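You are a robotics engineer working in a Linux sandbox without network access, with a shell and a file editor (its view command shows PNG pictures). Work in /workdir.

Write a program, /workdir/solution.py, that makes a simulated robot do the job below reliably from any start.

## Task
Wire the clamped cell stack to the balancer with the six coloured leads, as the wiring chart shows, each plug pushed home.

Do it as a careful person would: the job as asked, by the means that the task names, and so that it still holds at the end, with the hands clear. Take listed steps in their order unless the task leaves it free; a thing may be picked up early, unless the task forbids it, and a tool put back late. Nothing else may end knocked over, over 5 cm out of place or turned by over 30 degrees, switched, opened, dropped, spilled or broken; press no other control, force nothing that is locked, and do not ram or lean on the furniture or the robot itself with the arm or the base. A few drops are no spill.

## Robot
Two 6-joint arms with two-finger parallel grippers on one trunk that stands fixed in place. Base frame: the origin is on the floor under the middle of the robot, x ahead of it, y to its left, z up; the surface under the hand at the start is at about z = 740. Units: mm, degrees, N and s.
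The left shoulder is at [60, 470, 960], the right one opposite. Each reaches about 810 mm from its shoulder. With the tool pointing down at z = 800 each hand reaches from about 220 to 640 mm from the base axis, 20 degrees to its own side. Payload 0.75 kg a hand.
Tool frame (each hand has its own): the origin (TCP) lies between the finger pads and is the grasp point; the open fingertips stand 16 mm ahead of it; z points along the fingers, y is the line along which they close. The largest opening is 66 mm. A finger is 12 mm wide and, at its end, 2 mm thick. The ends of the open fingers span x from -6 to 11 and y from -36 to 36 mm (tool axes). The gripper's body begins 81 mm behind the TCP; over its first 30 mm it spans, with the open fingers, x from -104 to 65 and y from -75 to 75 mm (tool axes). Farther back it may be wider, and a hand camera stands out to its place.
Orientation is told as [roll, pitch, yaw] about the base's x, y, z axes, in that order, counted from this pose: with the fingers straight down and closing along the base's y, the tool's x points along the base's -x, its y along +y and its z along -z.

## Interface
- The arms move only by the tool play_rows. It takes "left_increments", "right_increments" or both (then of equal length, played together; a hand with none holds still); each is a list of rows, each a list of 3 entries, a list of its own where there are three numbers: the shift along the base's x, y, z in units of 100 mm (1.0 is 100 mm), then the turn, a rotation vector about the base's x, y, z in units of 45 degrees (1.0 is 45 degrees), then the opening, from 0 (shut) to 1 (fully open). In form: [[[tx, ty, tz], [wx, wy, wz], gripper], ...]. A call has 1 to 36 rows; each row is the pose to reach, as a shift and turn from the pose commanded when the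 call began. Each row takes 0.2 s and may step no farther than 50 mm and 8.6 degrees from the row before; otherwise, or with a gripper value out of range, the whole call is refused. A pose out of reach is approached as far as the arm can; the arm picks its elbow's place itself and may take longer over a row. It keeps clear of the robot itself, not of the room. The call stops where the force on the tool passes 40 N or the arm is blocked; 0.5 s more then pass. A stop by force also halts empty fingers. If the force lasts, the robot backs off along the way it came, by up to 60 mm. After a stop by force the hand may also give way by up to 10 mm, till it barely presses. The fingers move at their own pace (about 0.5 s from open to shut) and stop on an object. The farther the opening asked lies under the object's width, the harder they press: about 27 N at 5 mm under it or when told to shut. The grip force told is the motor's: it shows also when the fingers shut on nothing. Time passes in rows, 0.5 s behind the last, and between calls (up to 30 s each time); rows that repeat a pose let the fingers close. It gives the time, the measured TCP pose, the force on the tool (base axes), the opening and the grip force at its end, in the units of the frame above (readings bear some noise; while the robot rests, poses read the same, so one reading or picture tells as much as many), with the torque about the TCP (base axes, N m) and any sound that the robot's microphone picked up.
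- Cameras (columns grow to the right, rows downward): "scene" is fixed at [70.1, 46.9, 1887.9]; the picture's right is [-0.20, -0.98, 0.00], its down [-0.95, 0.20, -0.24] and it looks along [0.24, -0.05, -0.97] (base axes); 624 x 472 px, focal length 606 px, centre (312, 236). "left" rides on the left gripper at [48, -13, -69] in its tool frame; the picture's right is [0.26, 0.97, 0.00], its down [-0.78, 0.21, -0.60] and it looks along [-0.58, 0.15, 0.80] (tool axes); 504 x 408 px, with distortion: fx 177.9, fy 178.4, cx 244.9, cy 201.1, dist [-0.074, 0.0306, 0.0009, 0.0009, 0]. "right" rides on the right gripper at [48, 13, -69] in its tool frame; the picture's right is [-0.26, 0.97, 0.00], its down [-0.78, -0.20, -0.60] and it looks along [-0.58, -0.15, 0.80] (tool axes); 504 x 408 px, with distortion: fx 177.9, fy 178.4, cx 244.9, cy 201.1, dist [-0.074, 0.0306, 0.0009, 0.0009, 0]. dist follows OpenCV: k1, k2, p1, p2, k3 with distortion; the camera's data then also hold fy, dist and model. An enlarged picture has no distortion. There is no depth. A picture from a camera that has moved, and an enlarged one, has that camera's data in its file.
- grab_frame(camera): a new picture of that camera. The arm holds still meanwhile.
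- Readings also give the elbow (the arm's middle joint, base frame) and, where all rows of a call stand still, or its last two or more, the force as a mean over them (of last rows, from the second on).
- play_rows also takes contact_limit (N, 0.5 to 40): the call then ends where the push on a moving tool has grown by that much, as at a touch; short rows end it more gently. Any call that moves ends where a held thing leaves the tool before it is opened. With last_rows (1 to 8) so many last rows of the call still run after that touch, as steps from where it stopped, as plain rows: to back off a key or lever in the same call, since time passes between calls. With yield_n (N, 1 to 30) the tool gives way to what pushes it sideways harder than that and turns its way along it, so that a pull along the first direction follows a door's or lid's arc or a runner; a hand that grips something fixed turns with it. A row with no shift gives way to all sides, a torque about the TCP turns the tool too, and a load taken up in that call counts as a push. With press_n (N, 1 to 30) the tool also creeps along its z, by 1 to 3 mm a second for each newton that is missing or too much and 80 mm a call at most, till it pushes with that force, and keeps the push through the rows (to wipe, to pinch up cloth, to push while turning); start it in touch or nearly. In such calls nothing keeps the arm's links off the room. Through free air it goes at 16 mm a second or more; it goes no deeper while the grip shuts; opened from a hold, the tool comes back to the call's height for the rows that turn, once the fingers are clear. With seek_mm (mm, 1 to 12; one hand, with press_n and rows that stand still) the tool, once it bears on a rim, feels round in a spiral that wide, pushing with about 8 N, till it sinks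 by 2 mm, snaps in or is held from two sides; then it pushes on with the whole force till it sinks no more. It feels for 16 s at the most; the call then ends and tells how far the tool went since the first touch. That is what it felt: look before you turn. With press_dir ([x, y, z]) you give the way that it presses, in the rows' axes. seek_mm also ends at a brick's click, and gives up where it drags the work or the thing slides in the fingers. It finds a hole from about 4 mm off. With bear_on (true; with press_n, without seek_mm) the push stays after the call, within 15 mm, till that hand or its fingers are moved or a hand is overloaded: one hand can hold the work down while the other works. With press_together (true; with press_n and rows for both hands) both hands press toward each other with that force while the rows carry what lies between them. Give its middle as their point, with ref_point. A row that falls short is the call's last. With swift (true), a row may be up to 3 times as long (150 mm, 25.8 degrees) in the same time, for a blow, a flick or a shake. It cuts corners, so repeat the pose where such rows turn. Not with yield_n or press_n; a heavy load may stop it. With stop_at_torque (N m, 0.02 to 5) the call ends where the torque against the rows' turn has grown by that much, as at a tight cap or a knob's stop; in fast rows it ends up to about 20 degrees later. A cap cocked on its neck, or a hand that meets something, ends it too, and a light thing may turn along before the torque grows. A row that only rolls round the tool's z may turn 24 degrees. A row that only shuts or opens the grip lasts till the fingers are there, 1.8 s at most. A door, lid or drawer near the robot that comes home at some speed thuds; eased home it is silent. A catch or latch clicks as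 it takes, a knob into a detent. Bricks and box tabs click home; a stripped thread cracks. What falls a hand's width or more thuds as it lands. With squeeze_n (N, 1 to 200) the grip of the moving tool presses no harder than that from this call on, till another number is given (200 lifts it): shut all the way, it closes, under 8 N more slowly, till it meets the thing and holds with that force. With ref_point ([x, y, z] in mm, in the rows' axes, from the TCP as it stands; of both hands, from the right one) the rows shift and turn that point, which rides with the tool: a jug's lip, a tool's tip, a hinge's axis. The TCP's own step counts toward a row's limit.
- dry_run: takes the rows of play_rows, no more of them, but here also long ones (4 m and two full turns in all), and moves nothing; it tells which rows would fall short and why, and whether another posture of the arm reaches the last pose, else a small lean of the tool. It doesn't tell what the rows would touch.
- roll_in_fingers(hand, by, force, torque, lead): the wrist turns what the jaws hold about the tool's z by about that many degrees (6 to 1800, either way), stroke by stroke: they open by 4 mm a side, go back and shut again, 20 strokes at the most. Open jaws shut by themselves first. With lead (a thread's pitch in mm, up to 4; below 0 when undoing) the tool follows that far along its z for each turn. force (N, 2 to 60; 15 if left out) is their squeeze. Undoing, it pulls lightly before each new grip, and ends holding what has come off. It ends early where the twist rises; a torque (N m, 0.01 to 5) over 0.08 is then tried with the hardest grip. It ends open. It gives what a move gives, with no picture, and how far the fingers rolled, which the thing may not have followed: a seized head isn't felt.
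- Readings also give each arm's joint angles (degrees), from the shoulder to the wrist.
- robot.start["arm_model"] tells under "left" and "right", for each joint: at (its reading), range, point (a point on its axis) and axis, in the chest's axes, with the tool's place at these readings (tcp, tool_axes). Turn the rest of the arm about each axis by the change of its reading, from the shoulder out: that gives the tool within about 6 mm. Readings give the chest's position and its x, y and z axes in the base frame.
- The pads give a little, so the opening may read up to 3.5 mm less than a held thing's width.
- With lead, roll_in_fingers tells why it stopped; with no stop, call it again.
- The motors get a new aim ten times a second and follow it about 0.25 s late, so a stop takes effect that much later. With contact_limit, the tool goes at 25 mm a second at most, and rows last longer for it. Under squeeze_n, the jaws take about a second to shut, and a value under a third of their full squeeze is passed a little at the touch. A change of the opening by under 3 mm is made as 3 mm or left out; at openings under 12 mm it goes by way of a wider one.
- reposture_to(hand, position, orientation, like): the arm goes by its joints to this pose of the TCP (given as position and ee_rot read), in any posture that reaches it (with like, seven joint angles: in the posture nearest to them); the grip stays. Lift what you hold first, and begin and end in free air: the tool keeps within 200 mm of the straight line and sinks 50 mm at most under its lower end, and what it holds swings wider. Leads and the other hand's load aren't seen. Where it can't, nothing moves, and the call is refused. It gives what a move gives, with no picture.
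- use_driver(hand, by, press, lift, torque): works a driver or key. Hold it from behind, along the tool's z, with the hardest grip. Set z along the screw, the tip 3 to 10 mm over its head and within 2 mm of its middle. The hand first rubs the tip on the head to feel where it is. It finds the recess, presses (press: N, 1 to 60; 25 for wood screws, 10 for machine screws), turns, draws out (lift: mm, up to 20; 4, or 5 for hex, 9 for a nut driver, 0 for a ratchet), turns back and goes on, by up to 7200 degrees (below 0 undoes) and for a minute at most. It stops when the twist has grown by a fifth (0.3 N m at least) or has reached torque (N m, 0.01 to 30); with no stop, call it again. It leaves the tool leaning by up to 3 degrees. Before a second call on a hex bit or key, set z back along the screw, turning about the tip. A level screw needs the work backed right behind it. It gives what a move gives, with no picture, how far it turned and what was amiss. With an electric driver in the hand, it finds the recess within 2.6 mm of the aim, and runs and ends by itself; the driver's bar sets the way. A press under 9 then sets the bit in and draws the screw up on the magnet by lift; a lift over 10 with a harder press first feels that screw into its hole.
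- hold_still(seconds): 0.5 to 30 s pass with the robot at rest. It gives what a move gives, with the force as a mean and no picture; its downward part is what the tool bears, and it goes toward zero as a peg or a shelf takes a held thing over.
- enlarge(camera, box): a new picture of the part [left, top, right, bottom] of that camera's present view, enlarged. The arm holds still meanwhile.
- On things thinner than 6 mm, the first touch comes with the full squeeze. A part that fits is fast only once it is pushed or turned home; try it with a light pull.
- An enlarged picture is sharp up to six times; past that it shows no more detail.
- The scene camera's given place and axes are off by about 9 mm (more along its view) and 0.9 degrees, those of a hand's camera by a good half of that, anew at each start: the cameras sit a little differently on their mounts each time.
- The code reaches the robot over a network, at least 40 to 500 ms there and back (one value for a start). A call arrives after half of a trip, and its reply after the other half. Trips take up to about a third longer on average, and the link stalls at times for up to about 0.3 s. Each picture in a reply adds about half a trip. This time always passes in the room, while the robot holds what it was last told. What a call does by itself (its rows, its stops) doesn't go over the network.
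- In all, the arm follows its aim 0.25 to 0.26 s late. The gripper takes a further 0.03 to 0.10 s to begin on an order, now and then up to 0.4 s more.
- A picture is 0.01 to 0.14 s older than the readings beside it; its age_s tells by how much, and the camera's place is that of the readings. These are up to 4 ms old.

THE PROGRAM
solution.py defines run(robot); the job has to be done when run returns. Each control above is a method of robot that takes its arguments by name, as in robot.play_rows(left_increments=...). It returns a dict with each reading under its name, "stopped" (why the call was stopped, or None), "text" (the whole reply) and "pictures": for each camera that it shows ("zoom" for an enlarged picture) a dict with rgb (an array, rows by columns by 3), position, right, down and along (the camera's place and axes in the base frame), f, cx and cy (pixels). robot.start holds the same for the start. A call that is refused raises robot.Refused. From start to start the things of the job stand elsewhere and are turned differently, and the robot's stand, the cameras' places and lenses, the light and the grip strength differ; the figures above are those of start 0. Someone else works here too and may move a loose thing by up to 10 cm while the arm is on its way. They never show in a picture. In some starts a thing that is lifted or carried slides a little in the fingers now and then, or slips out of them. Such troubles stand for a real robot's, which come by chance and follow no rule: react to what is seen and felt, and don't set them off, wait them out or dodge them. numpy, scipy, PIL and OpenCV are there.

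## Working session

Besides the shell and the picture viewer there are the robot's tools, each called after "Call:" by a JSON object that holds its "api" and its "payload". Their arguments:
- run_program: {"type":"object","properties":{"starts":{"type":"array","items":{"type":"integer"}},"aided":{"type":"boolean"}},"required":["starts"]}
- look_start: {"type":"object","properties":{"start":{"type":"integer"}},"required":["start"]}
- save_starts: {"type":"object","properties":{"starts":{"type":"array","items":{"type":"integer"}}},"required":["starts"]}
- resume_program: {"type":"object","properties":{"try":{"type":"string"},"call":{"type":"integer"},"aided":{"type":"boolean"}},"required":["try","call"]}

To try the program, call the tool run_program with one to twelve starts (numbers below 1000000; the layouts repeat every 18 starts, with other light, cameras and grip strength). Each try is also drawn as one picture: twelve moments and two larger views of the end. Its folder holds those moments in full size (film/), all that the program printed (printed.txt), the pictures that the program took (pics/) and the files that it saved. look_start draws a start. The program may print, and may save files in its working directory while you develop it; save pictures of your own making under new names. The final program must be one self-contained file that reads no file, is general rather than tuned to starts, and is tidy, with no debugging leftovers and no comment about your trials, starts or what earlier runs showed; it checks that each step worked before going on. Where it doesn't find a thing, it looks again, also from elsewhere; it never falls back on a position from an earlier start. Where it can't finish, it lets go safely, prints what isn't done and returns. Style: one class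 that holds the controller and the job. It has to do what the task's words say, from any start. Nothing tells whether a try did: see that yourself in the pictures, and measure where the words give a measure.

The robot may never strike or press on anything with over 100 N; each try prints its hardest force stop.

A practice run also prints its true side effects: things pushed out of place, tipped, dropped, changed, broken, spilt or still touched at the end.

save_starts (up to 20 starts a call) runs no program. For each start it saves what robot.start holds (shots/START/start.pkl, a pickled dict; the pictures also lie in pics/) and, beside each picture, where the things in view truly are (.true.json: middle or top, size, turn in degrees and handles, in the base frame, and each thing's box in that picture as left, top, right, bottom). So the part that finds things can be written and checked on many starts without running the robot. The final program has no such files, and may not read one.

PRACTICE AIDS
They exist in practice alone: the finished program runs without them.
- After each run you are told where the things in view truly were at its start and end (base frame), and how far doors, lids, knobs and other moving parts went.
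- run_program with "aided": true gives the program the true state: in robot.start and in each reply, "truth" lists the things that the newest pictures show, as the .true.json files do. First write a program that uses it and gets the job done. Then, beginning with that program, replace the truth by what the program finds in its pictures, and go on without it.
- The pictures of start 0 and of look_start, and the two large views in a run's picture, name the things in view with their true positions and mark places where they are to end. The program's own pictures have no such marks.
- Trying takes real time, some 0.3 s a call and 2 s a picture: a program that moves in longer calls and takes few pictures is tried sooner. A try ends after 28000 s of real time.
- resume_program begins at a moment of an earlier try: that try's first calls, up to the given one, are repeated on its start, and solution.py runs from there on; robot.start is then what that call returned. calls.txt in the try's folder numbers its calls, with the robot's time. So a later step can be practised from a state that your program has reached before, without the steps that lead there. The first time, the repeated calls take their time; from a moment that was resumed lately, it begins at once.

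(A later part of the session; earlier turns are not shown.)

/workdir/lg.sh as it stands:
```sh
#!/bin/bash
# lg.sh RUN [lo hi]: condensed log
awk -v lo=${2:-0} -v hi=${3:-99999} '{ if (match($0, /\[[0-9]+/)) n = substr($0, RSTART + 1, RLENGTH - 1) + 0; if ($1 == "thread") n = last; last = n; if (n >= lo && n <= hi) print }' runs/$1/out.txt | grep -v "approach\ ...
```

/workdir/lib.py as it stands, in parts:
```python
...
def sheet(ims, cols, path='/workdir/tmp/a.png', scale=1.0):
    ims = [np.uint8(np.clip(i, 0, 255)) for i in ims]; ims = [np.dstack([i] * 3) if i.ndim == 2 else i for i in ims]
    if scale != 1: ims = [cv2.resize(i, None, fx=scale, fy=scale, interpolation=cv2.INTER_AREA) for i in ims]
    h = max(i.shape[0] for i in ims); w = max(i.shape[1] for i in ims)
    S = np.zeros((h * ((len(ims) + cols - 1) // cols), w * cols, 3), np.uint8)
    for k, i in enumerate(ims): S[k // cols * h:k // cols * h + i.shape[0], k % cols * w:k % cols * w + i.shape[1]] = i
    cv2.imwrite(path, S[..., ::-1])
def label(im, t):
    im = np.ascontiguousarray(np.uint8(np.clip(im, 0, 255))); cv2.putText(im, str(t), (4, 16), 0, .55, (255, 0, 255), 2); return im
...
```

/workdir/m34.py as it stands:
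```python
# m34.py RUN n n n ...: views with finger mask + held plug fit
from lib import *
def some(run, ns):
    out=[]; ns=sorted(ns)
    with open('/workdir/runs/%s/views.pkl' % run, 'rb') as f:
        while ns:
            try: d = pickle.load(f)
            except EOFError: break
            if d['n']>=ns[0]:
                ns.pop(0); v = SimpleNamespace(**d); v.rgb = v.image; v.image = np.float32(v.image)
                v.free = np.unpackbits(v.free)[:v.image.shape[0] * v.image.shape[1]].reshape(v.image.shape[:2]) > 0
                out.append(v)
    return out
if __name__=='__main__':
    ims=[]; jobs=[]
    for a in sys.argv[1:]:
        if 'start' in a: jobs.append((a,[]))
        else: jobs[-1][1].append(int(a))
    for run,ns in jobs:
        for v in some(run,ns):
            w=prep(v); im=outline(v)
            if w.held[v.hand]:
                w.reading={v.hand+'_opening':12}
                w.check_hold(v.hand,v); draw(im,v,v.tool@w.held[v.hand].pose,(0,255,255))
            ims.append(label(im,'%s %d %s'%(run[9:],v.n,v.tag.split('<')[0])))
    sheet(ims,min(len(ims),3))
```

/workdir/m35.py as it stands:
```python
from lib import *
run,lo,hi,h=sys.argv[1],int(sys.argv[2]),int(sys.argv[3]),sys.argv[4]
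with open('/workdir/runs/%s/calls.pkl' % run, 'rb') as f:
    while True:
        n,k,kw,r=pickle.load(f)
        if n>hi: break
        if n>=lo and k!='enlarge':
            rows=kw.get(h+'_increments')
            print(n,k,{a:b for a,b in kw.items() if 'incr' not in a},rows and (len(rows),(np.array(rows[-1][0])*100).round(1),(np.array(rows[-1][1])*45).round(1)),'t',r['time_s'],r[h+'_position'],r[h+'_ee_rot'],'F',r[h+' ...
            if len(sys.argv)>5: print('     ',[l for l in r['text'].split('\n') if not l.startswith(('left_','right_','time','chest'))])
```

```bash
cd /workdir; awk '{ if (match($0, /\[[0-9]+/)) n = substr($0, RSTART + 1, RLENGTH - 1) + 0; if (n>=224 && n<=247) print }' runs/040_start116/out.txt | cut -c1-200; python3 m35.py 040_start116 236 247 right;  python3 m34.py 040_start116 228 234 247 304 308 312 316 426 433
```

```text
[229-229] check_hold['right'] -> True lean44.3 corner[-4.5 -0.1  0.7] yaw-0.1 roll-0.4 op12.0
[228-229] sight_socket['right', '4'] -> *  [ 0.5 -0.5 -0.3] tip-m [-0.5 -0.4 41.1]
[230-234] approach['right'] -> True err [-0.6 -0.6  5.9]
[235-235] check_hold['right'] -> True lean45.4 corner[-5.7 -0.4  1.2] yaw-0.3 roll-0.9 op12.0
[234-235] sight_socket['right', '4'] -> *  [ 0.3 -0.6 -0. ] tip-m [-1.8 -1.2  6. ]
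[235-237] approach['right'] -> True err [ 0.4 -0.2  1.9]
[224-239] thread 4 True az180 q[ 61.  32. 108. -73.  41. 120.] tip [  1.5  -1.1 -11. ] tilt [ 1.4 -0.4] lean45.4 corner[-5.7 -0.4  1.2] 
[240-241] rock['right'] -> None 15 z -14.6
[241-242] rock['right'] -> None 18 z -16.6
[242-243] rock['right'] -> None 18 z -20.8
[239-244] press_home['right'] -> None False z -20.7
[244-245] rock['right'] -> None -10 z 23.3
[244-245] draw_out['right', '4'] -> True 
[246-247] check_hold['right'] -> True lean49.8 corner[3.9 0.  5.3] yaw0.9 roll-0.5 op12.1
[224-247] connect['right'] -> False 
[247-255] regrip['left', 'B3'] -> True 
[247-258] unplug['left', 'B3'] -> True 
236 play_rows {} (1, array([ 0.6,  0.2, -2.1]), array([ 0.1, -0.3,  0. ])) t 438.7 [401.8, -131.4, 828.4] [2.5, -43.8, -8.1] F [-2.7, -3.1, 3.2] 12.0 
237 play_rows {} (1, array([ 0.8,  1. , -1.6]), array([ 0.2, -0.3,  0.2])) t 439.7 [403.0, -130.7, 826.2] [2.8, -44.2, -8.2] F [-2.0, -3.1, 4.6] 12.0 
238 play_rows {} (2, array([-0., -0., -4.]), array([0., 0., 0.])) t 440.9 [403.1, -130.6, 822.8] [2.7, -44.2, -8.0] F [-2.2, -3.3, 4.4] 12.0 
239 play_rows {'press_n': 5, 'press_dir': [0, 0, -1]} (18, array([-1.1, -1.1,  0. ]), array([0., 0., 0.])) t 445.3 [404.4, -130.5, 813.4] [3.2, -45.1, -8.1] F [-5.2, -5.8, 11.5] 12.0 
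240 play_rows {'press_n': 12, 'press_dir': [0, 0, -1.0], 'yield_n': 1} (5, array([0., 0., 0.]), array([0., 0., 0.])) t 447.1 [404.5, -130.4, 812.9] [3.8, -45.2, -9.0] F [-4.5, -3.1, 14.4] 12.0 
241 play_rows {'press_n': 15, 'yield_n': 1, 'press_dir': [0, 0, -1.0], 'ref_point': [7.79358404035645, 0.2968158543422703, -30.10414350941403]} (18, array([0., 0., 0.]), array([0., 1., 0.])) t 451.7 [404.8, -131.2, 809.8] [5.5, -45.7, -10.5] F [-3.5, -5.7, 19.2] 12.0 
242 play_rows {'press_n': 18, 'yield_n': 1, 'press_dir': [0, 0, -1.0], 'ref_point': [7.679234976063981, 0.9918070381617667, -26.894331344329203]} (18, array([0., 0., 0.]), array([-1.4,  1.8,  0. ])) t 456.1 [403.7, -130.7, 807.8] [4.4, -45.4, -10.0] F [0.2, -6.8, 19.5] 12.0 
243 play_rows {'press_n': 18, 'yield_n': 1, 'press_dir': [0, 0, -1.0], 'ref_point': [8.659596051723497, 0.5420882594852543, -24.927481061885715]} (18, array([0., 0., 0.]), array([-0.5,  1.3,  0. ])) t 460.5 [401.8, -130.1, 803.8] [2.4, -43.7, -9.6] F [0.7, -9.4, 27.1] 12.0 
244 play_rows {'press_n': 1, 'press_dir': [0, 0, -1.0], 'yield_n': 1} (8, array([0., 0., 0.]), array([0., 0., 0.])) t 463.0 [401.6, -129.6, 804.1] [0.9, -41.8, -7.8] F [1.1, -2.9, 9.4] 12.0 
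245 play_rows {'press_n': 10, 'yield_n': 1, 'press_dir': [0, 0, 1.0], 'ref_point': [9.864251775144453, 0.5040582974863668, -21.368288730135532]} (18, array([0., 0., 0.]), array([0., 0., 0.])) t 467.4 [399.4, -133.3, 847.6] [-2.9, -38.8, -5.2] F [0.6, -0.7, -6.0] 12.1 
246 play_rows {} (8, array([ 0.,  0., 60.]), array([0., 0., 0.])) t 469.8 [400.3, -131.4, 906.4] [-3.1, -38.8, -5.1] F [0.1, -0.7, -4.6] 12.1 
```

View /workdir/tmp/a.png

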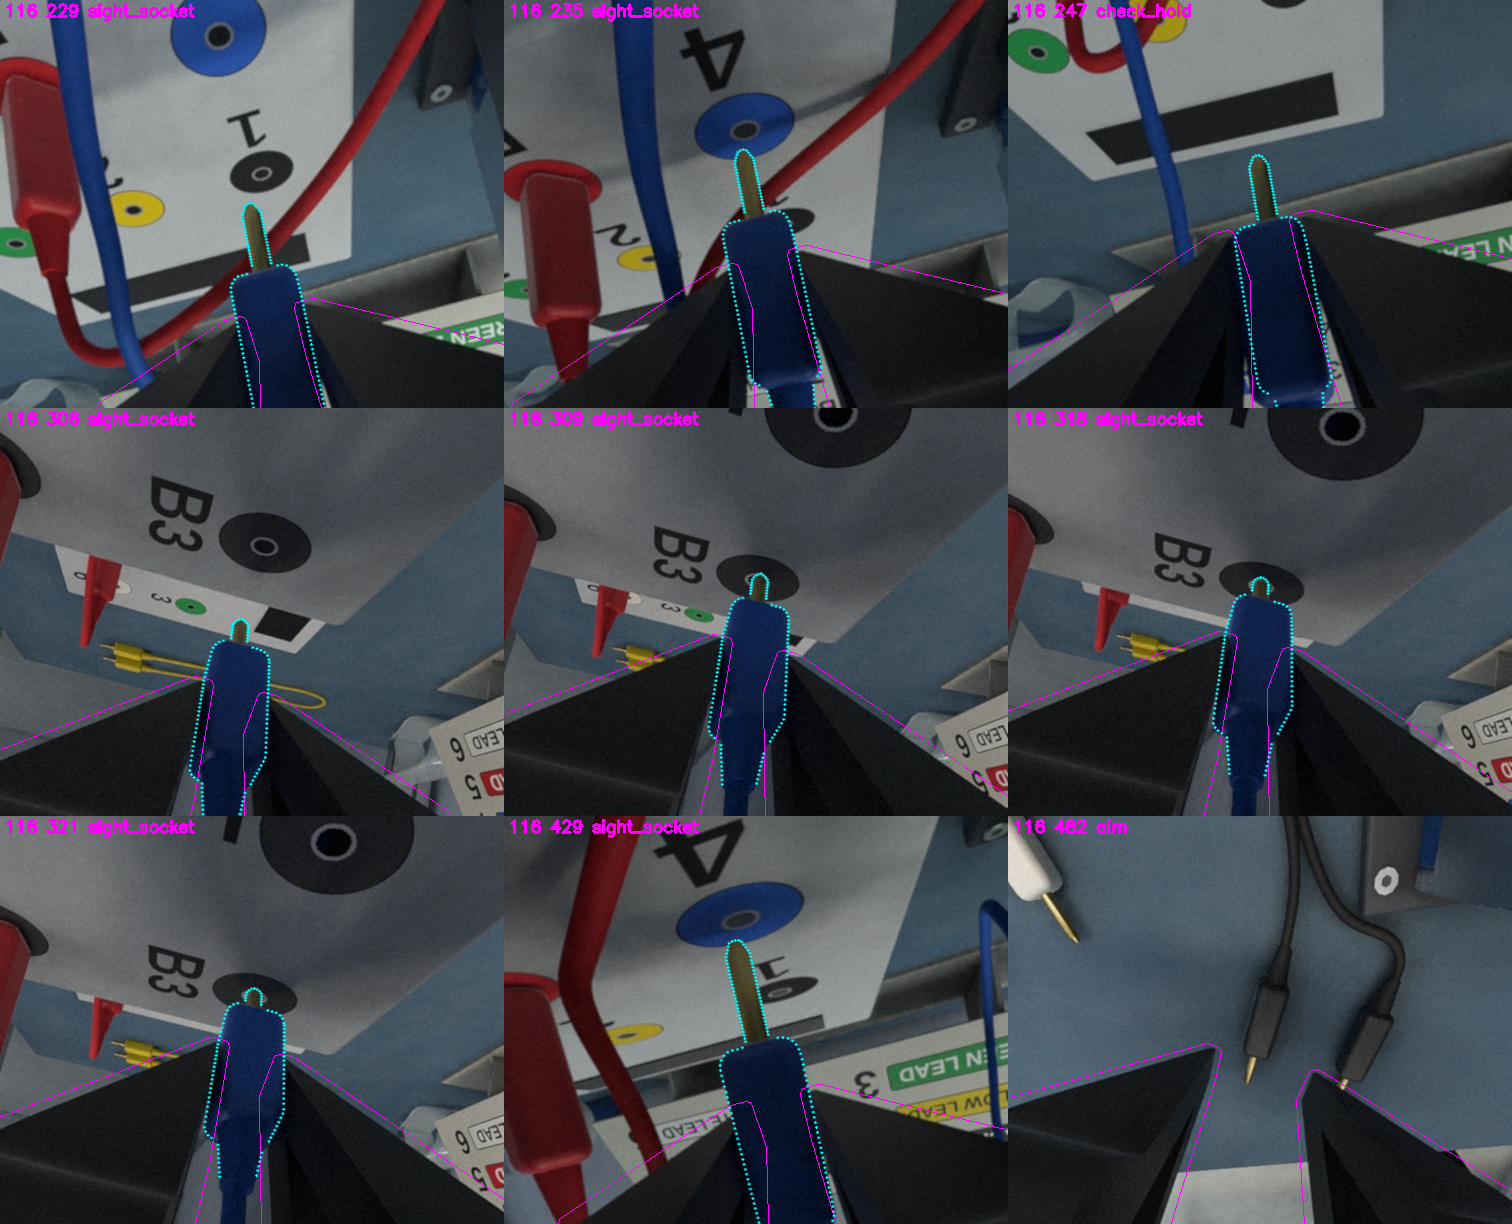

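```bash
cd /workdir; for s in 119 120 124 113 123 118; do echo == $s; W=160 ./lg.sh 040_start$s 0 3000 | grep -n "False\|STOP\|None None\|thud\|pop\|sweep\|make_room\|inspect\|lay_down\|DONE\|hanging.*None" | cut -d: -f2- ; done
```

```text
== 119
DONE red 168 t 305.3 ['B4', '5']
[287-292] press_home['right'] -> None False z -17.6
[306-307] sweep['right'] -> True 
DONE blue 338 t 636.7 ['B3', '4']
DONE black 468 t 894.2 ['B0', '1']
DONE green 553 t 1063.3 ['B2', '3']
    [574] hanging110 None
DONE white 657 t 1256.9 ['T', '6']
    [677] hanging110 None
[687-695] close_on['left'] -> False op 44.5 miss [ -1.2  -1.9 -50. ]
[731-736] press_home['left'] -> None False z -20.1
[748-749] sweep['left'] -> True 
[739-758] thread B1 False az75 q[ 30.  38.  73.  47.  66. -94.] tip [-1.6  1.3  6.2] tilt [-0.8  0.2] lean46.5 corner[-22.8  -0.5   8.
[711-760] connect['left'] -> False 
[778-787] close_on['left'] -> False op 45.0 miss [  3.4  -1.8 -49.1]
[802-810] close_on['left'] -> False op 44.6 miss [  2.5   0.4 -51.3]
[839-840] sweep['left'] -> True 
[827-845] thread B1 False az45 q[  26.   57.   47.   60.   97. -109.] tip [-1.6 -1.8  7.6] tilt [ 1.2 -0.4] lean27.0 corner[-21.3   2.5  -3.
[827-847] connect['left'] -> False 
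[867-875] close_on['left'] -> False op 44.8 miss [  0.6  -1.5 -50.2]
[891-899] close_on['left'] -> False op 44.6 miss [  3.5   0.2 -52.9]
[927-928] sweep['left'] -> True 
[962-962] check_hold['right'] -> False lean37.9 corner[-4.4 -0.1 -0.1] yaw-0.1 roll0.6 op11.9
DONE yellow 978 t 1852.5 ['B1', '2']
[978-988] inspect['left'] -> * {'B4': 0.1, 'B3': 0.4, 'B0': 0.8, 'B2': -0.3, 'T': 0.9, 'B1': -0.0}
[989-999] inspect['right'] -> * {'5': 0.0, '4': -0.0, '1': -0.1, '3': -0.6, '6': -1.2, '2': -1.6}
== 120
DONE red 156 t 283.2 ['B4', '5']
[180-188] close_on['left'] -> False op 44.7 miss [ -0.7   2.  -50.6]
DONE blue 287 t 511.7 ['B3', '4']
    [373] hanging50 None
[415-420] press_home['left'] -> None False z -24.2
[402-423] connect['left'] -> False 
[462-463] sweep['left'] -> True 
DONE black 521 t 954.4 ['B0', '1']
DONE green 611 t 1129.4 ['B2', '3']
DONE white 754 t 1402.1 ['T', '6']
[838-843] press_home['right'] -> None False z -18.4
[821-846] connect['right'] -> False 
   [854] heard: pop
[886-887] check_hold['right'] -> False lean42.0 corner[-13.9   0.    3.4] yaw0.0 roll0.0 op11.9
[916-917] sweep['left'] -> True 
[950-951] sweep['right'] -> True 
[941-956] thread 2 False az-90 q[  23.   42.   97.   89.   60. -133.] tip [-2.  -0.7  5.4] tilt [0.4 3.1] lean26.2 corner[-21.6  -0.3  -7.
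[941-958] connect['right'] -> False 
   [967] heard: pop
[1015-1016] sweep['left'] -> True 
[1044-1044] check_hold['right'] -> False lean39.4 corner[-4.  -0.2  0.2] yaw0.1 roll-1.0 op11.9
[1049-1050] sweep['right'] -> True 
[1051-1051] check_hold['right'] -> False lean39.4 corner[-4.  -0.2  0.2] yaw0.1 roll-1.0 op11.9
[1061-1067] press_home['right'] -> None False z -16.5
[1040-1070] connect['right'] -> False 
   [1079] heard: pop
[1123-1124] sweep['left'] -> True 
[1158-1159] sweep['right'] -> True 
[1174-1180] press_home['right'] -> None False z -15.7
[1148-1183] connect['right'] -> False 
   [1192] heard: pop
[1201-1214] lay_down['left'] -> None 
== 124
DONE red 166 t 281.1 ['B4', '5']
DONE blue 261 t 456.2 ['B3', '4']
DONE black 345 t 611.6 ['B0', '1']
[369-378] close_on['right'] -> False op 45.4 miss [  6.7  -0.6 -43.2]
[412-420] close_on['left'] -> False op 44.8 miss [  2.3  -0.9 -49.8]
DONE green 491 t 877.6 ['B2', '3']
[491-493] aim[] -> None None
[518-530] close_on['right'] -> False op 44.9 miss [  6.4  -0.1 -42.8]
[622-627] press_home['right'] -> None False z -17.9
[641-642] sweep['right'] -> True 
[630-658] thread 6 False az-75 q[   3.   28.  112.   51.   63. -135.] tip [ 1.   0.6 -3.3] tilt [-1.8 10.3] lean55.7 corner[-13.7  -0.1   2.
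[670-671] sweep['right'] -> True 
DONE white 699 t 1254.0 ['T', '6']
DONE yellow 797 t 1433.2 ['B1', '2']
[797-807] inspect['left'] -> * {'B4': -0.0, 'B3': -0.3, 'B0': 0.2, 'B2': 0.1, 'T': 0.2, 'B1': -0.1}
[808-818] inspect['right'] -> * {'5': -0.3, '4': -0.3, '1': -0.5, '3': -0.3, '6': -1.1, '2': -0.8}
== 113
   [85] heard: thud
DONE red 196 t 339.1 ['B4', '5']
[196-199] aim[] -> None None
DONE blue 293 t 524.9 ['B3', '4']
[350-358] close_on['left'] -> False op 44.8 miss [  2.   -2.2 -51.6]
[364-372] close_on['left'] -> False op 44.8 miss [ -0.3   1.5 -53.7]
DONE black 448 t 819.2 ['B0', '1']
DONE green 544 t 1003.5 ['B2', '3']
    [563] hanging110 None
    [598] hanging110 None
DONE white 691 t 1258.8 ['T', '6']
DONE yellow 839 t 1539.7 ['B1', '2']
[839-849] inspect['left'] -> * {'B4': -0.0, 'B3': 0.1, 'B0': -0.3, 'B2': -0.2, 'T': 0.1, 'B1': -0.1}
[850-860] inspect['right'] -> * {'5': -0.6, '4': 0.4, '1': -1.2, '3': -0.2, '6': None, '2': -1.5}
[869-873] press_home['right'] -> None False z -19.5
[850-880] mend['right'] -> False 
[880-890] inspect['left'] -> * {'B4': -0.0, 'B3': 0.0, 'B0': -0.0, 'B2': -0.3, 'T': 0.1, 'B1': -0.3}
[891-901] inspect['right'] -> * {'5': -0.5, '4': 0.2, '1': -0.1, '3': -0.3, '6': None, '2': 0.3}
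== 123
[97-110] close_on['left'] -> False op 45.5 miss [  0.8  -1.3 -49.6]
DONE red 181 t 346.9 ['B4', '5']
DONE blue 277 t 549.9 ['B3', '4']
DONE black 409 t 826.4 ['B0', '1']
DONE green 546 t 1116.1 ['B2', '3']
[546-549] aim[] -> None None
    [571] hanging50 None
DONE white 649 t 1325.6 ['T', '6']
DONE yellow 746 t 1529.9 ['B1', '2']
[746-756] inspect['left'] -> * {'B4': -0.0, 'B3': 0.1, 'B0': -0.1, 'B2': 0.1, 'T': -0.0, 'B1': 0.0}
[757-767] inspect['right'] -> * {'5': -0.5, '4': 0.1, '1': -0.2, '3': -0.6, '6': None, '2': -1.9}
[777-781] press_home['right'] -> None False z -19.0
[757-788] mend['right'] -> False 
[788-798] inspect['left'] -> * {'B4': 0.1, 'B3': -0.2, 'B0': 0.1, 'B2': 0.0, 'T': -0.0, 'B1': 0.1}
[799-809] inspect['right'] -> * {'5': -0.3, '4': 1.2, '1': 0.0, '3': -0.4, '6': None, '2': -1.5}
   [817] STOP  3 (right hand): FORCE at 40 N 
[812-819] close_on['right'] -> False op 22.0 miss [  0.   -0.3 -76.8]
   [827] STOP  3 (right hand): FORCE at 40 N 
[823-829] close_on['right'] -> False op 27.9 miss [ -2.1  -0.1 -90.4]
[809-831] regrip['right', '4'] -> False 
[799-832] mend['right'] -> False 
[832-842] inspect['left'] -> * {'B4': -0.1, 'B3': -0.2, 'B0': 0.2, 'B2': 0.1, 'T': 0.1, 'B1': -0.0}
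[843-853] inspect['right'] -> * {'5': -0.2, '4': 0.1, '1': 0.0, '3': -0.5, '6': None, '2': -0.8}
== 118
DONE red 164 t 289.6 ['B4', '5']
DONE blue 282 t 502.7 ['B3', '4']
[305-313] close_on['right'] -> False op 45.1 miss [  2.6   2.5 -49.2]
DONE black 417 t 760.9 ['B0', '1']
DONE green 502 t 925.1 ['B2', '3']
DONE white 594 t 1099.0 ['T', '6']
[660-686] thread 2 False az-90 q[  12.   36.   91.   42.   56. -105.] tip [ 1.2  2.4 -3.7] tilt [-0.1 -4.7] lean51.2 corner[-5.3  0.4  2.3] 
[698-699] sweep['right'] -> True 
[706-706] check_hold['right'] -> False lean44.7 corner[-5.6  0.1  2.2] yaw0.1 roll1.4 op11.8
DONE yellow 724 t 1339.6 ['B1', '2']
[724-734] inspect['left'] -> * {'B4': 0.0, 'B3': -0.1, 'B0': 0.1, 'B2': -0.1, 'T': 0.1, 'B1': -0.0}
[735-745] inspect['right'] -> * {'5': -0.1, '4': -0.2, '1': 0.0, '3': 0.1, '6': -1.9, '2': -0.8}
```

```bash
cd /workdir; cat > m48.py <<'E'
# m48.py RUN:n ... : the last sight before call n, and the one before it
from m34 import *
import re as _re
ims=[]
for a in sys.argv[1:]:
    run,n=a.split(':'); n=int(n)
    ns=[int(m) for m in _re.findall(r'-(\d+)\] sight_socket', open('runs/%s/out.txt'%run).read()) if int(m)<=n][-2:]
    for v in some(run,ns):
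        ims.append(label(v.rgb.copy(),'%s %d'%(run[4:],v.n)))
sheet(ims,4,scale=.85)
E
python3 m48.py 040_start119:287 040_start119:731 040_start120:415 040_start120:838 040_start124:622 040_start118:672 040_start120:1061 040_start120:1174
```

```text
(no output)
```

View /workdir/tmp/a.png

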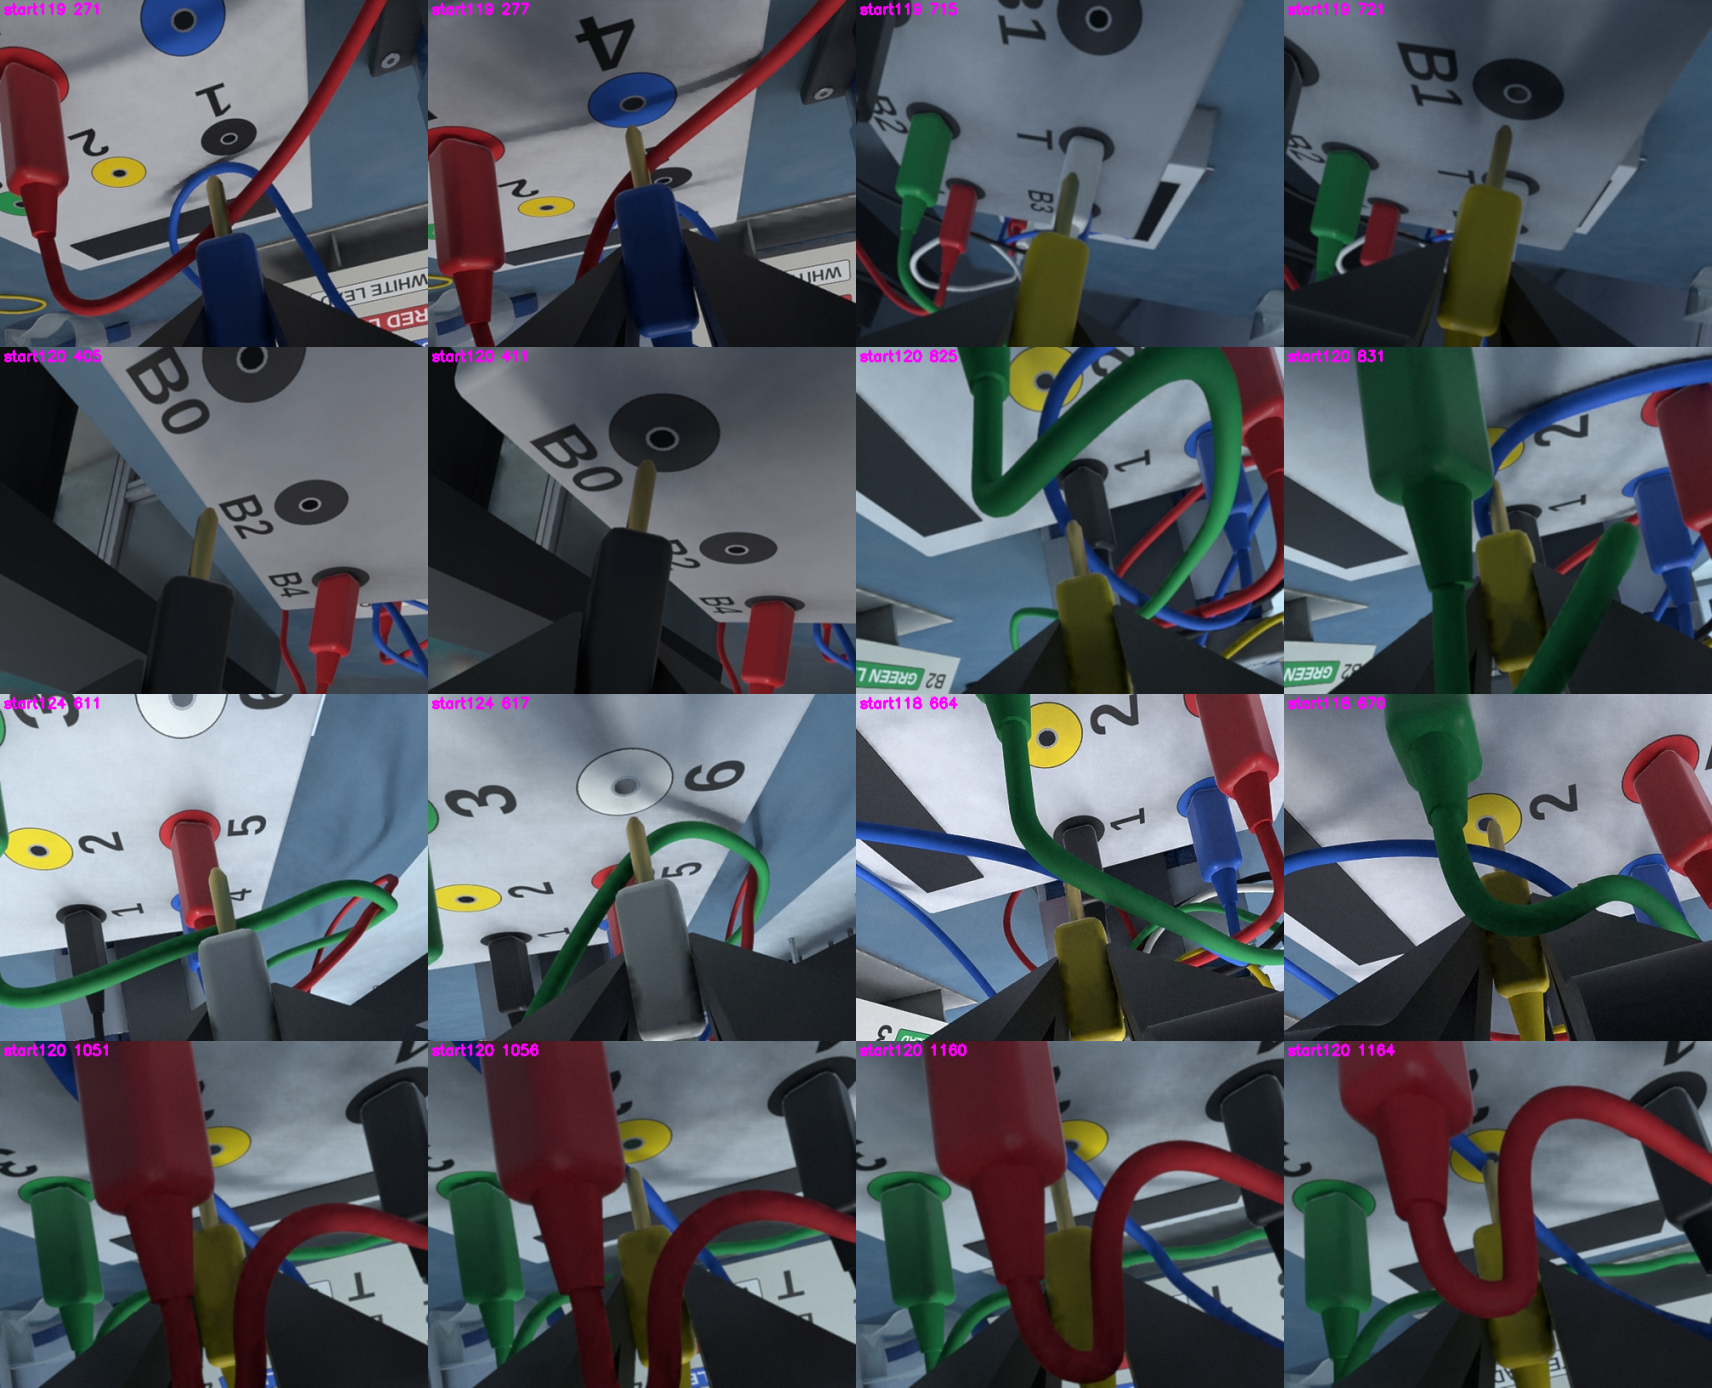

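```bash
cd /workdir; cat m44.py; python3 m44.py 040 blue
```

```text
# top-ish views from the inspection of a run
from m34 import *
import re
ims=[]
for d in sorted(glob.glob('runs/%s_*'%sys.argv[1]), key=lambda d:int(d.split('start')[1])):
    f=sorted(glob.glob(d+'/ov_*_%s.png'%sys.argv[2]))
    if f:
        im=cv2.imread(f[0])[...,::-1]; h,w=im.shape[:2]
        ims.append(label(cv2.resize(im[h//8:h-h//8,w//6:w-w//6],(420,354),interpolation=cv2.INTER_CUBIC),d.split('_')[1]))
sheet(ims,4)
```

View /workdir/tmp/a.png

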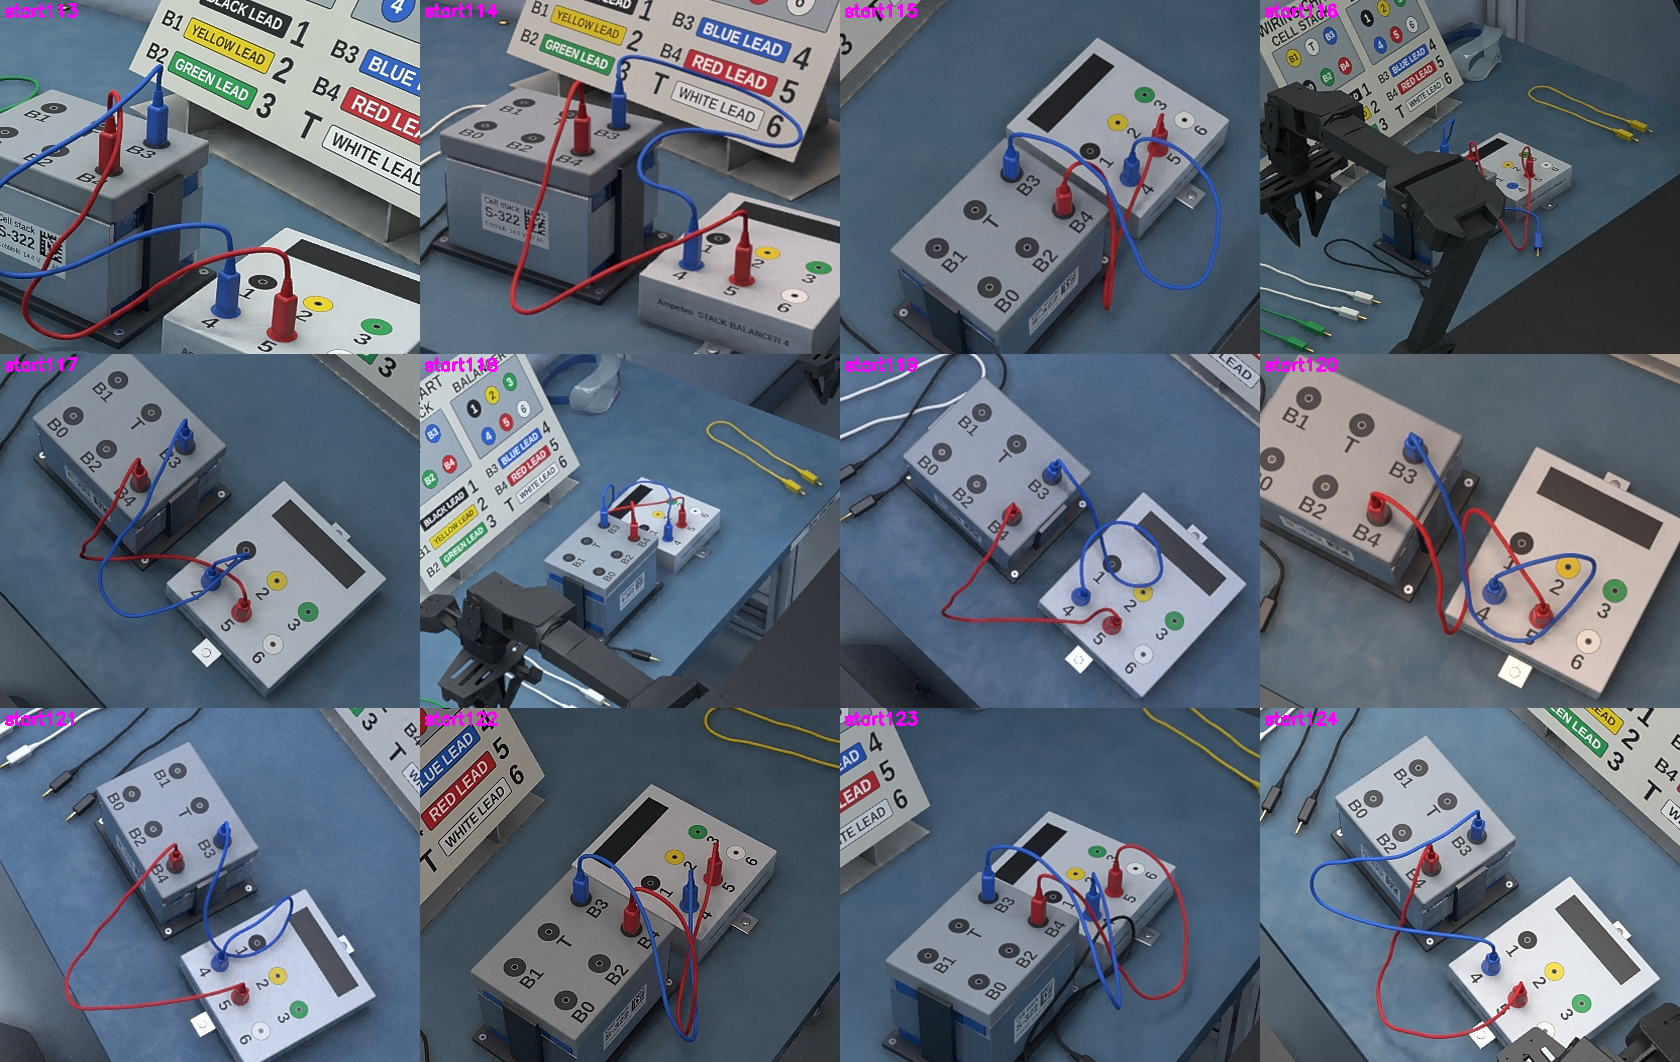

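```bash
cd /workdir; for r in 034 035 036 037 038 039 040; do d=$(ls -d runs/${r}_* 2>/dev/null | head -1); [ -n "$d" ] && echo $r $(ls -d runs/${r}_* | wc -l) $(grep -A1 "^WIRING" $d/solution.py | tr -d '\n' | grep -o "'[a-z]*':" | tr -d "':" | tr '\n' ' '); done; python3 m26.py 039; python3 m26.py 038; cat m26.py
```

```text
034 1 blue black yellow red green white
035 1 blue black yellow red green white
036 1 blue black yellow red green white
037 1 blue black yellow red green white
038 1 blue black yellow red green white
039 12 blue black yellow red green white
040 12 red blue black green white yellow
B3 100:az135 101:az90 102:az75 103:az165/18 104:az105 105:az135/18 106:az120 107:az135/18 108:az60/t12/18!FAIL 108:az105/t12!miss 108:az60/t12!miss 108:az105/t4/18!FAIL 108:az60/t28!miss 108:az60/t15!miss 108:az105/t25!miss 108:az60/t16!miss 108:az60/t32!miss 108:az105/t4/24!FAIL 108:az60!miss 108:az105/t4/18!FAIL 108:az180/t7/24!FAIL 108:az-165/t20!miss 108:az180/18 109:az105 110:az105!miss 110:az150!miss 110:az90/t29!miss 110:az135/t6!miss 110:az105/t16!miss 110:az150/t9!miss 110:az105/t20!miss 110:az150/t18!miss 110:az105/t32!miss 110:az150/t15!miss 110:az120/18!FAIL 110:az150/t13!miss 110:az90/t31!miss 110:az120/t38!miss 110:az90!miss 110:az120/t10!miss 110:az90!FAIL 111:az-165
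4 100:az-60 101:az-45 102:az-60/t4 103:az-60 104:az-45 105:az-30 106:az-30 107:az-45 108:az180 109:az-60 111:az-60
B0 100:az165 101:az-150 102:az45 103:az-165 104:az-165 105:az75 106:az75 107:az-165 108:az-135 109:az-165 110:az-165!miss 110:az60/t5!miss 110:az-165/t7!miss 110:az75!miss 110:az-165/t9!miss 110:az75/t13!miss 110:az60/t27!miss 110:az-165/t12!miss 110:az135/t12!miss 110:az-165/t7!miss 110:az75!miss 110:az-165!miss 110:az60/t8!FAIL 110:az-165/t9!miss 110:az75!miss 110:az-165/t17!miss 110:az60/t34!miss 110:az60/t29!miss 110:az-165/t12!miss 110:az135/t13!miss 110:az-165/t22!miss 110:az60/t4!miss 110:az60/t7!miss 110:az-165!miss 110:az60/t4!FAIL 110:az-165/t7!miss 110:az75/t5!miss 110:az-165/t9!miss 110:az75!miss 110:az-165/t8!miss 110:az75!miss 111:az-135/t4
1 100:az-75 101:az-60 102:az-75 103:az-75/18 104:az-60 105:az-45 106:az-60 107:az-60 108:az-45/t5 109:az-75 111:az-75
B1 100:az105 101:az75 102:az60 103:az90 104:az90 105:az90 106:az90 107:az90 108:az60!miss 108:az30/t5 109:az90 110:az180!miss 110:az75!miss 110:az180/t30!miss 110:az75!miss 110:az-165/t12!miss 110:az90/t34!miss 111:az60
2 100:az-75 101:az-60 102:az-75 103:az-75 104:az-60 105:az-45 106:az-45 107:az-60 108:az-45 109:az-75 111:az-60
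B4 100:az150 101:az180 102:az-165 103:az165 104:az165/18!FAIL 104:az105/t8!miss 104:az165 105:az150/t5/18!FAIL 105:az120/18!FAIL 105:az150/t23!miss 105:az105!FAIL 105:az150/t6/18!FAIL 105:az105/t21/24!FAIL 105:az150/t22!miss 105:az120/t18!miss 105:az165 107:az165 108:az180!miss 108:az-150 109:az165 110:az90!miss 110:az165/t13!miss 110:az90/t35!miss 110:az165!miss 110:az90/t30!miss 110:az165/t14!miss 110:az90!miss 110:az165/t20!miss 110:az90/t36!miss 110:az165!miss 110:az90/t14 111:az-165
5 100:az-75 101:az-75 102:az-75 103:az-75 104:az-75 105:az-75 107:az-75/t4 108:az150 109:az-75/t4 110:az-30 111:az-75
B2 100:az165/t5/18 101:az-165 102:az-165 103:az180/18!FAIL 103:az150/18 104:az180 105:az165 106:az165 107:az165 108:az-165!miss 108:az165/t28!miss 108:az-165/t22!miss 108:az165/t7 109:az180 110:az165!miss 110:az75!miss 110:az180!miss 110:az75/t8!miss 110:az180/t24!miss 110:az120!miss 110:az75/t8!miss 110:az165!miss 110:az75/t27!miss 110:az180/t8!miss 110:az135/t10!miss 110:az180/t14!miss 110:az75!miss 110:az165!miss 110:az75/t22!miss 110:az180!miss 110:az75/t4!miss 110:az180/t4!miss 110:az75/t10!miss 110:az180/t11!miss 110:az120/t20!miss 110:az165/t15!miss 110:az120/t10!miss 110:az75!miss 110:az180/t12!miss 110:az75!miss 110:az180/t7!miss 110:az75/t6!miss 110:az165!miss 110:az75/t31!miss 110:az180/t17!miss 111:az-165/18
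3 100:az-75 101:az-60 102:az-60 103:az-75 104:az-45 105:az-45 106:az-45 107:az-45 108:az-45 109:az-75 111:az-60
T 100:az90/18 101:az105/t5!miss 101:az180!miss 101:az90/t12!miss 101:az-165 102:az90 103:az90 104:az75/18!FAIL 104:az105/t5!miss 104:az75!miss 104:az180/t5 105:az90 106:az105/t22!miss 106:az180/t23!miss 106:az90/18 107:az75/18 108:az90!miss 108:az180!miss 108:az90!FAIL 108:az180/t20!miss 108:az105!miss 108:az75!miss 108:az105/24!FAIL 108:az75/t8!miss 108:az180/t11/18!FAIL 108:az75/t17!miss 108:az180/t34!miss 108:az90/t6!miss 108:az180/t31!miss 108:az105!FAIL 108:az180/t11!miss 108:az105/t26!miss 108:az-165/t12!miss 108:az45/t4 110:az90!miss 110:az150!miss 110:az90/t25!miss 110:az120/t4!miss 110:az90!miss 110:az165/t6!miss 110:az90/t15!miss 110:az150!miss 110:az90/t18!miss 110:az150!miss 110:az90/t22!miss 110:az150!miss 110:az90!miss 110:az150/t16!miss 110:az120!miss 110:az90/t21!miss 110:az150/t8!miss 110:az90/t9!miss 110:az165/t27!miss 110:az90/t33!miss 110:az150!miss 110:az90/t25!miss 110:az150/t5!miss 111:az90
6 100:az-75 101:az-75 102:az-75 103:az-75 104:az-75/t6 105:az-75 106:az-90 107:az-75 108:az-90 111:az-75
1 18:az-60/t4
# per-socket statistics from logs
import sys,glob,re,collections
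rows=collections.defaultdict(list)
for f in sorted(glob.glob('runs/%s_*/out.txt'%sys.argv[1])):
    st=f.split('start')[1].split('/')[0]; L=open(f).read().split('MARK end')[0].split('\n')
    for i,l in enumerate(L):
        m=re.match(r'\[(\d+)-(\d+)\] thread (\S+) (\w+) az(\S+).*tip \[(.*?)\] tilt \[(.*?)\]',l)
        if m:
            lv=[];res='-'
            for k in L[i+1:]:
                if ' rock' in k: lv.append(k.split('None ')[1].split()[0])
                if 'press_home' in k: res='' if 'True' in k else '!FAIL'; break
                if 'draw_out' in k or ' thread' in k: break
            t=[float(x) for x in m[7].split()]; tl=(t[0]**2+t[1]**2)**.5
            rows[m[3]].append('%s:az%s%s%s%s'%(st,m[5],'/t%.0f'%tl if tl>3.5 else '','/'+lv[-1] if lv and lv[-1]!='15' and m[4]=='True' else '',res if m[4]=='True' else '!miss'))
for s,r in rows.items(): print(s,' '.join(r))
```

```bash
cd /workdir; python3 m44.py 039 blue; cp tmp/a.png tmp/b.png; python3 m48.py $(for s in 100 101 102 103 104 105 107 109; do n=$(grep -m1 "thread B4" runs/039_start$s/out.txt | sed 's/\[\([0-9]*\)-.*/\1/'); echo 039_start$s:$((n+12)); done); grep -n "def come_over" -A16 src_bak4/g_insert.py
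```

```text
54:    def come_over(self, hand, socket, pose):
55-        """Brings the held plug to a tool pose over its socket; tells whether it got there.
56-
57-        A lead's second end comes down from outside its row of sockets, so that the slack falls clear of the other row.
58-        """
59-        if self.loose_count(self.held[hand].colour) < 2:
60-            for share in (3.6, 2.4, 1.2):
61-                aside = shift(share * SOCKETS[socket][1][0] * X + 90 * Z) @ pose
62-                if self.reach_cost(hand, [aside], BODY_WIDTH + 8) < np.inf:
63-                    if not (self.travel(hand, backward(hand, aside), TETHERED_SPEED)
64-                            and self.follow({hand: self.path_through(hand, [backward(hand, pose)])}, TETHERED_SPEED)):
65-                        return False
66-                    break
67-        return self.go(hand, pose, 4, TETHERED_SPEED) and self.holds(hand)
68-
69-    def sweep(self, hand):
70-        """Circles the pin low over the socket, wider and wider, to push away cables that would get under the plug."""
```

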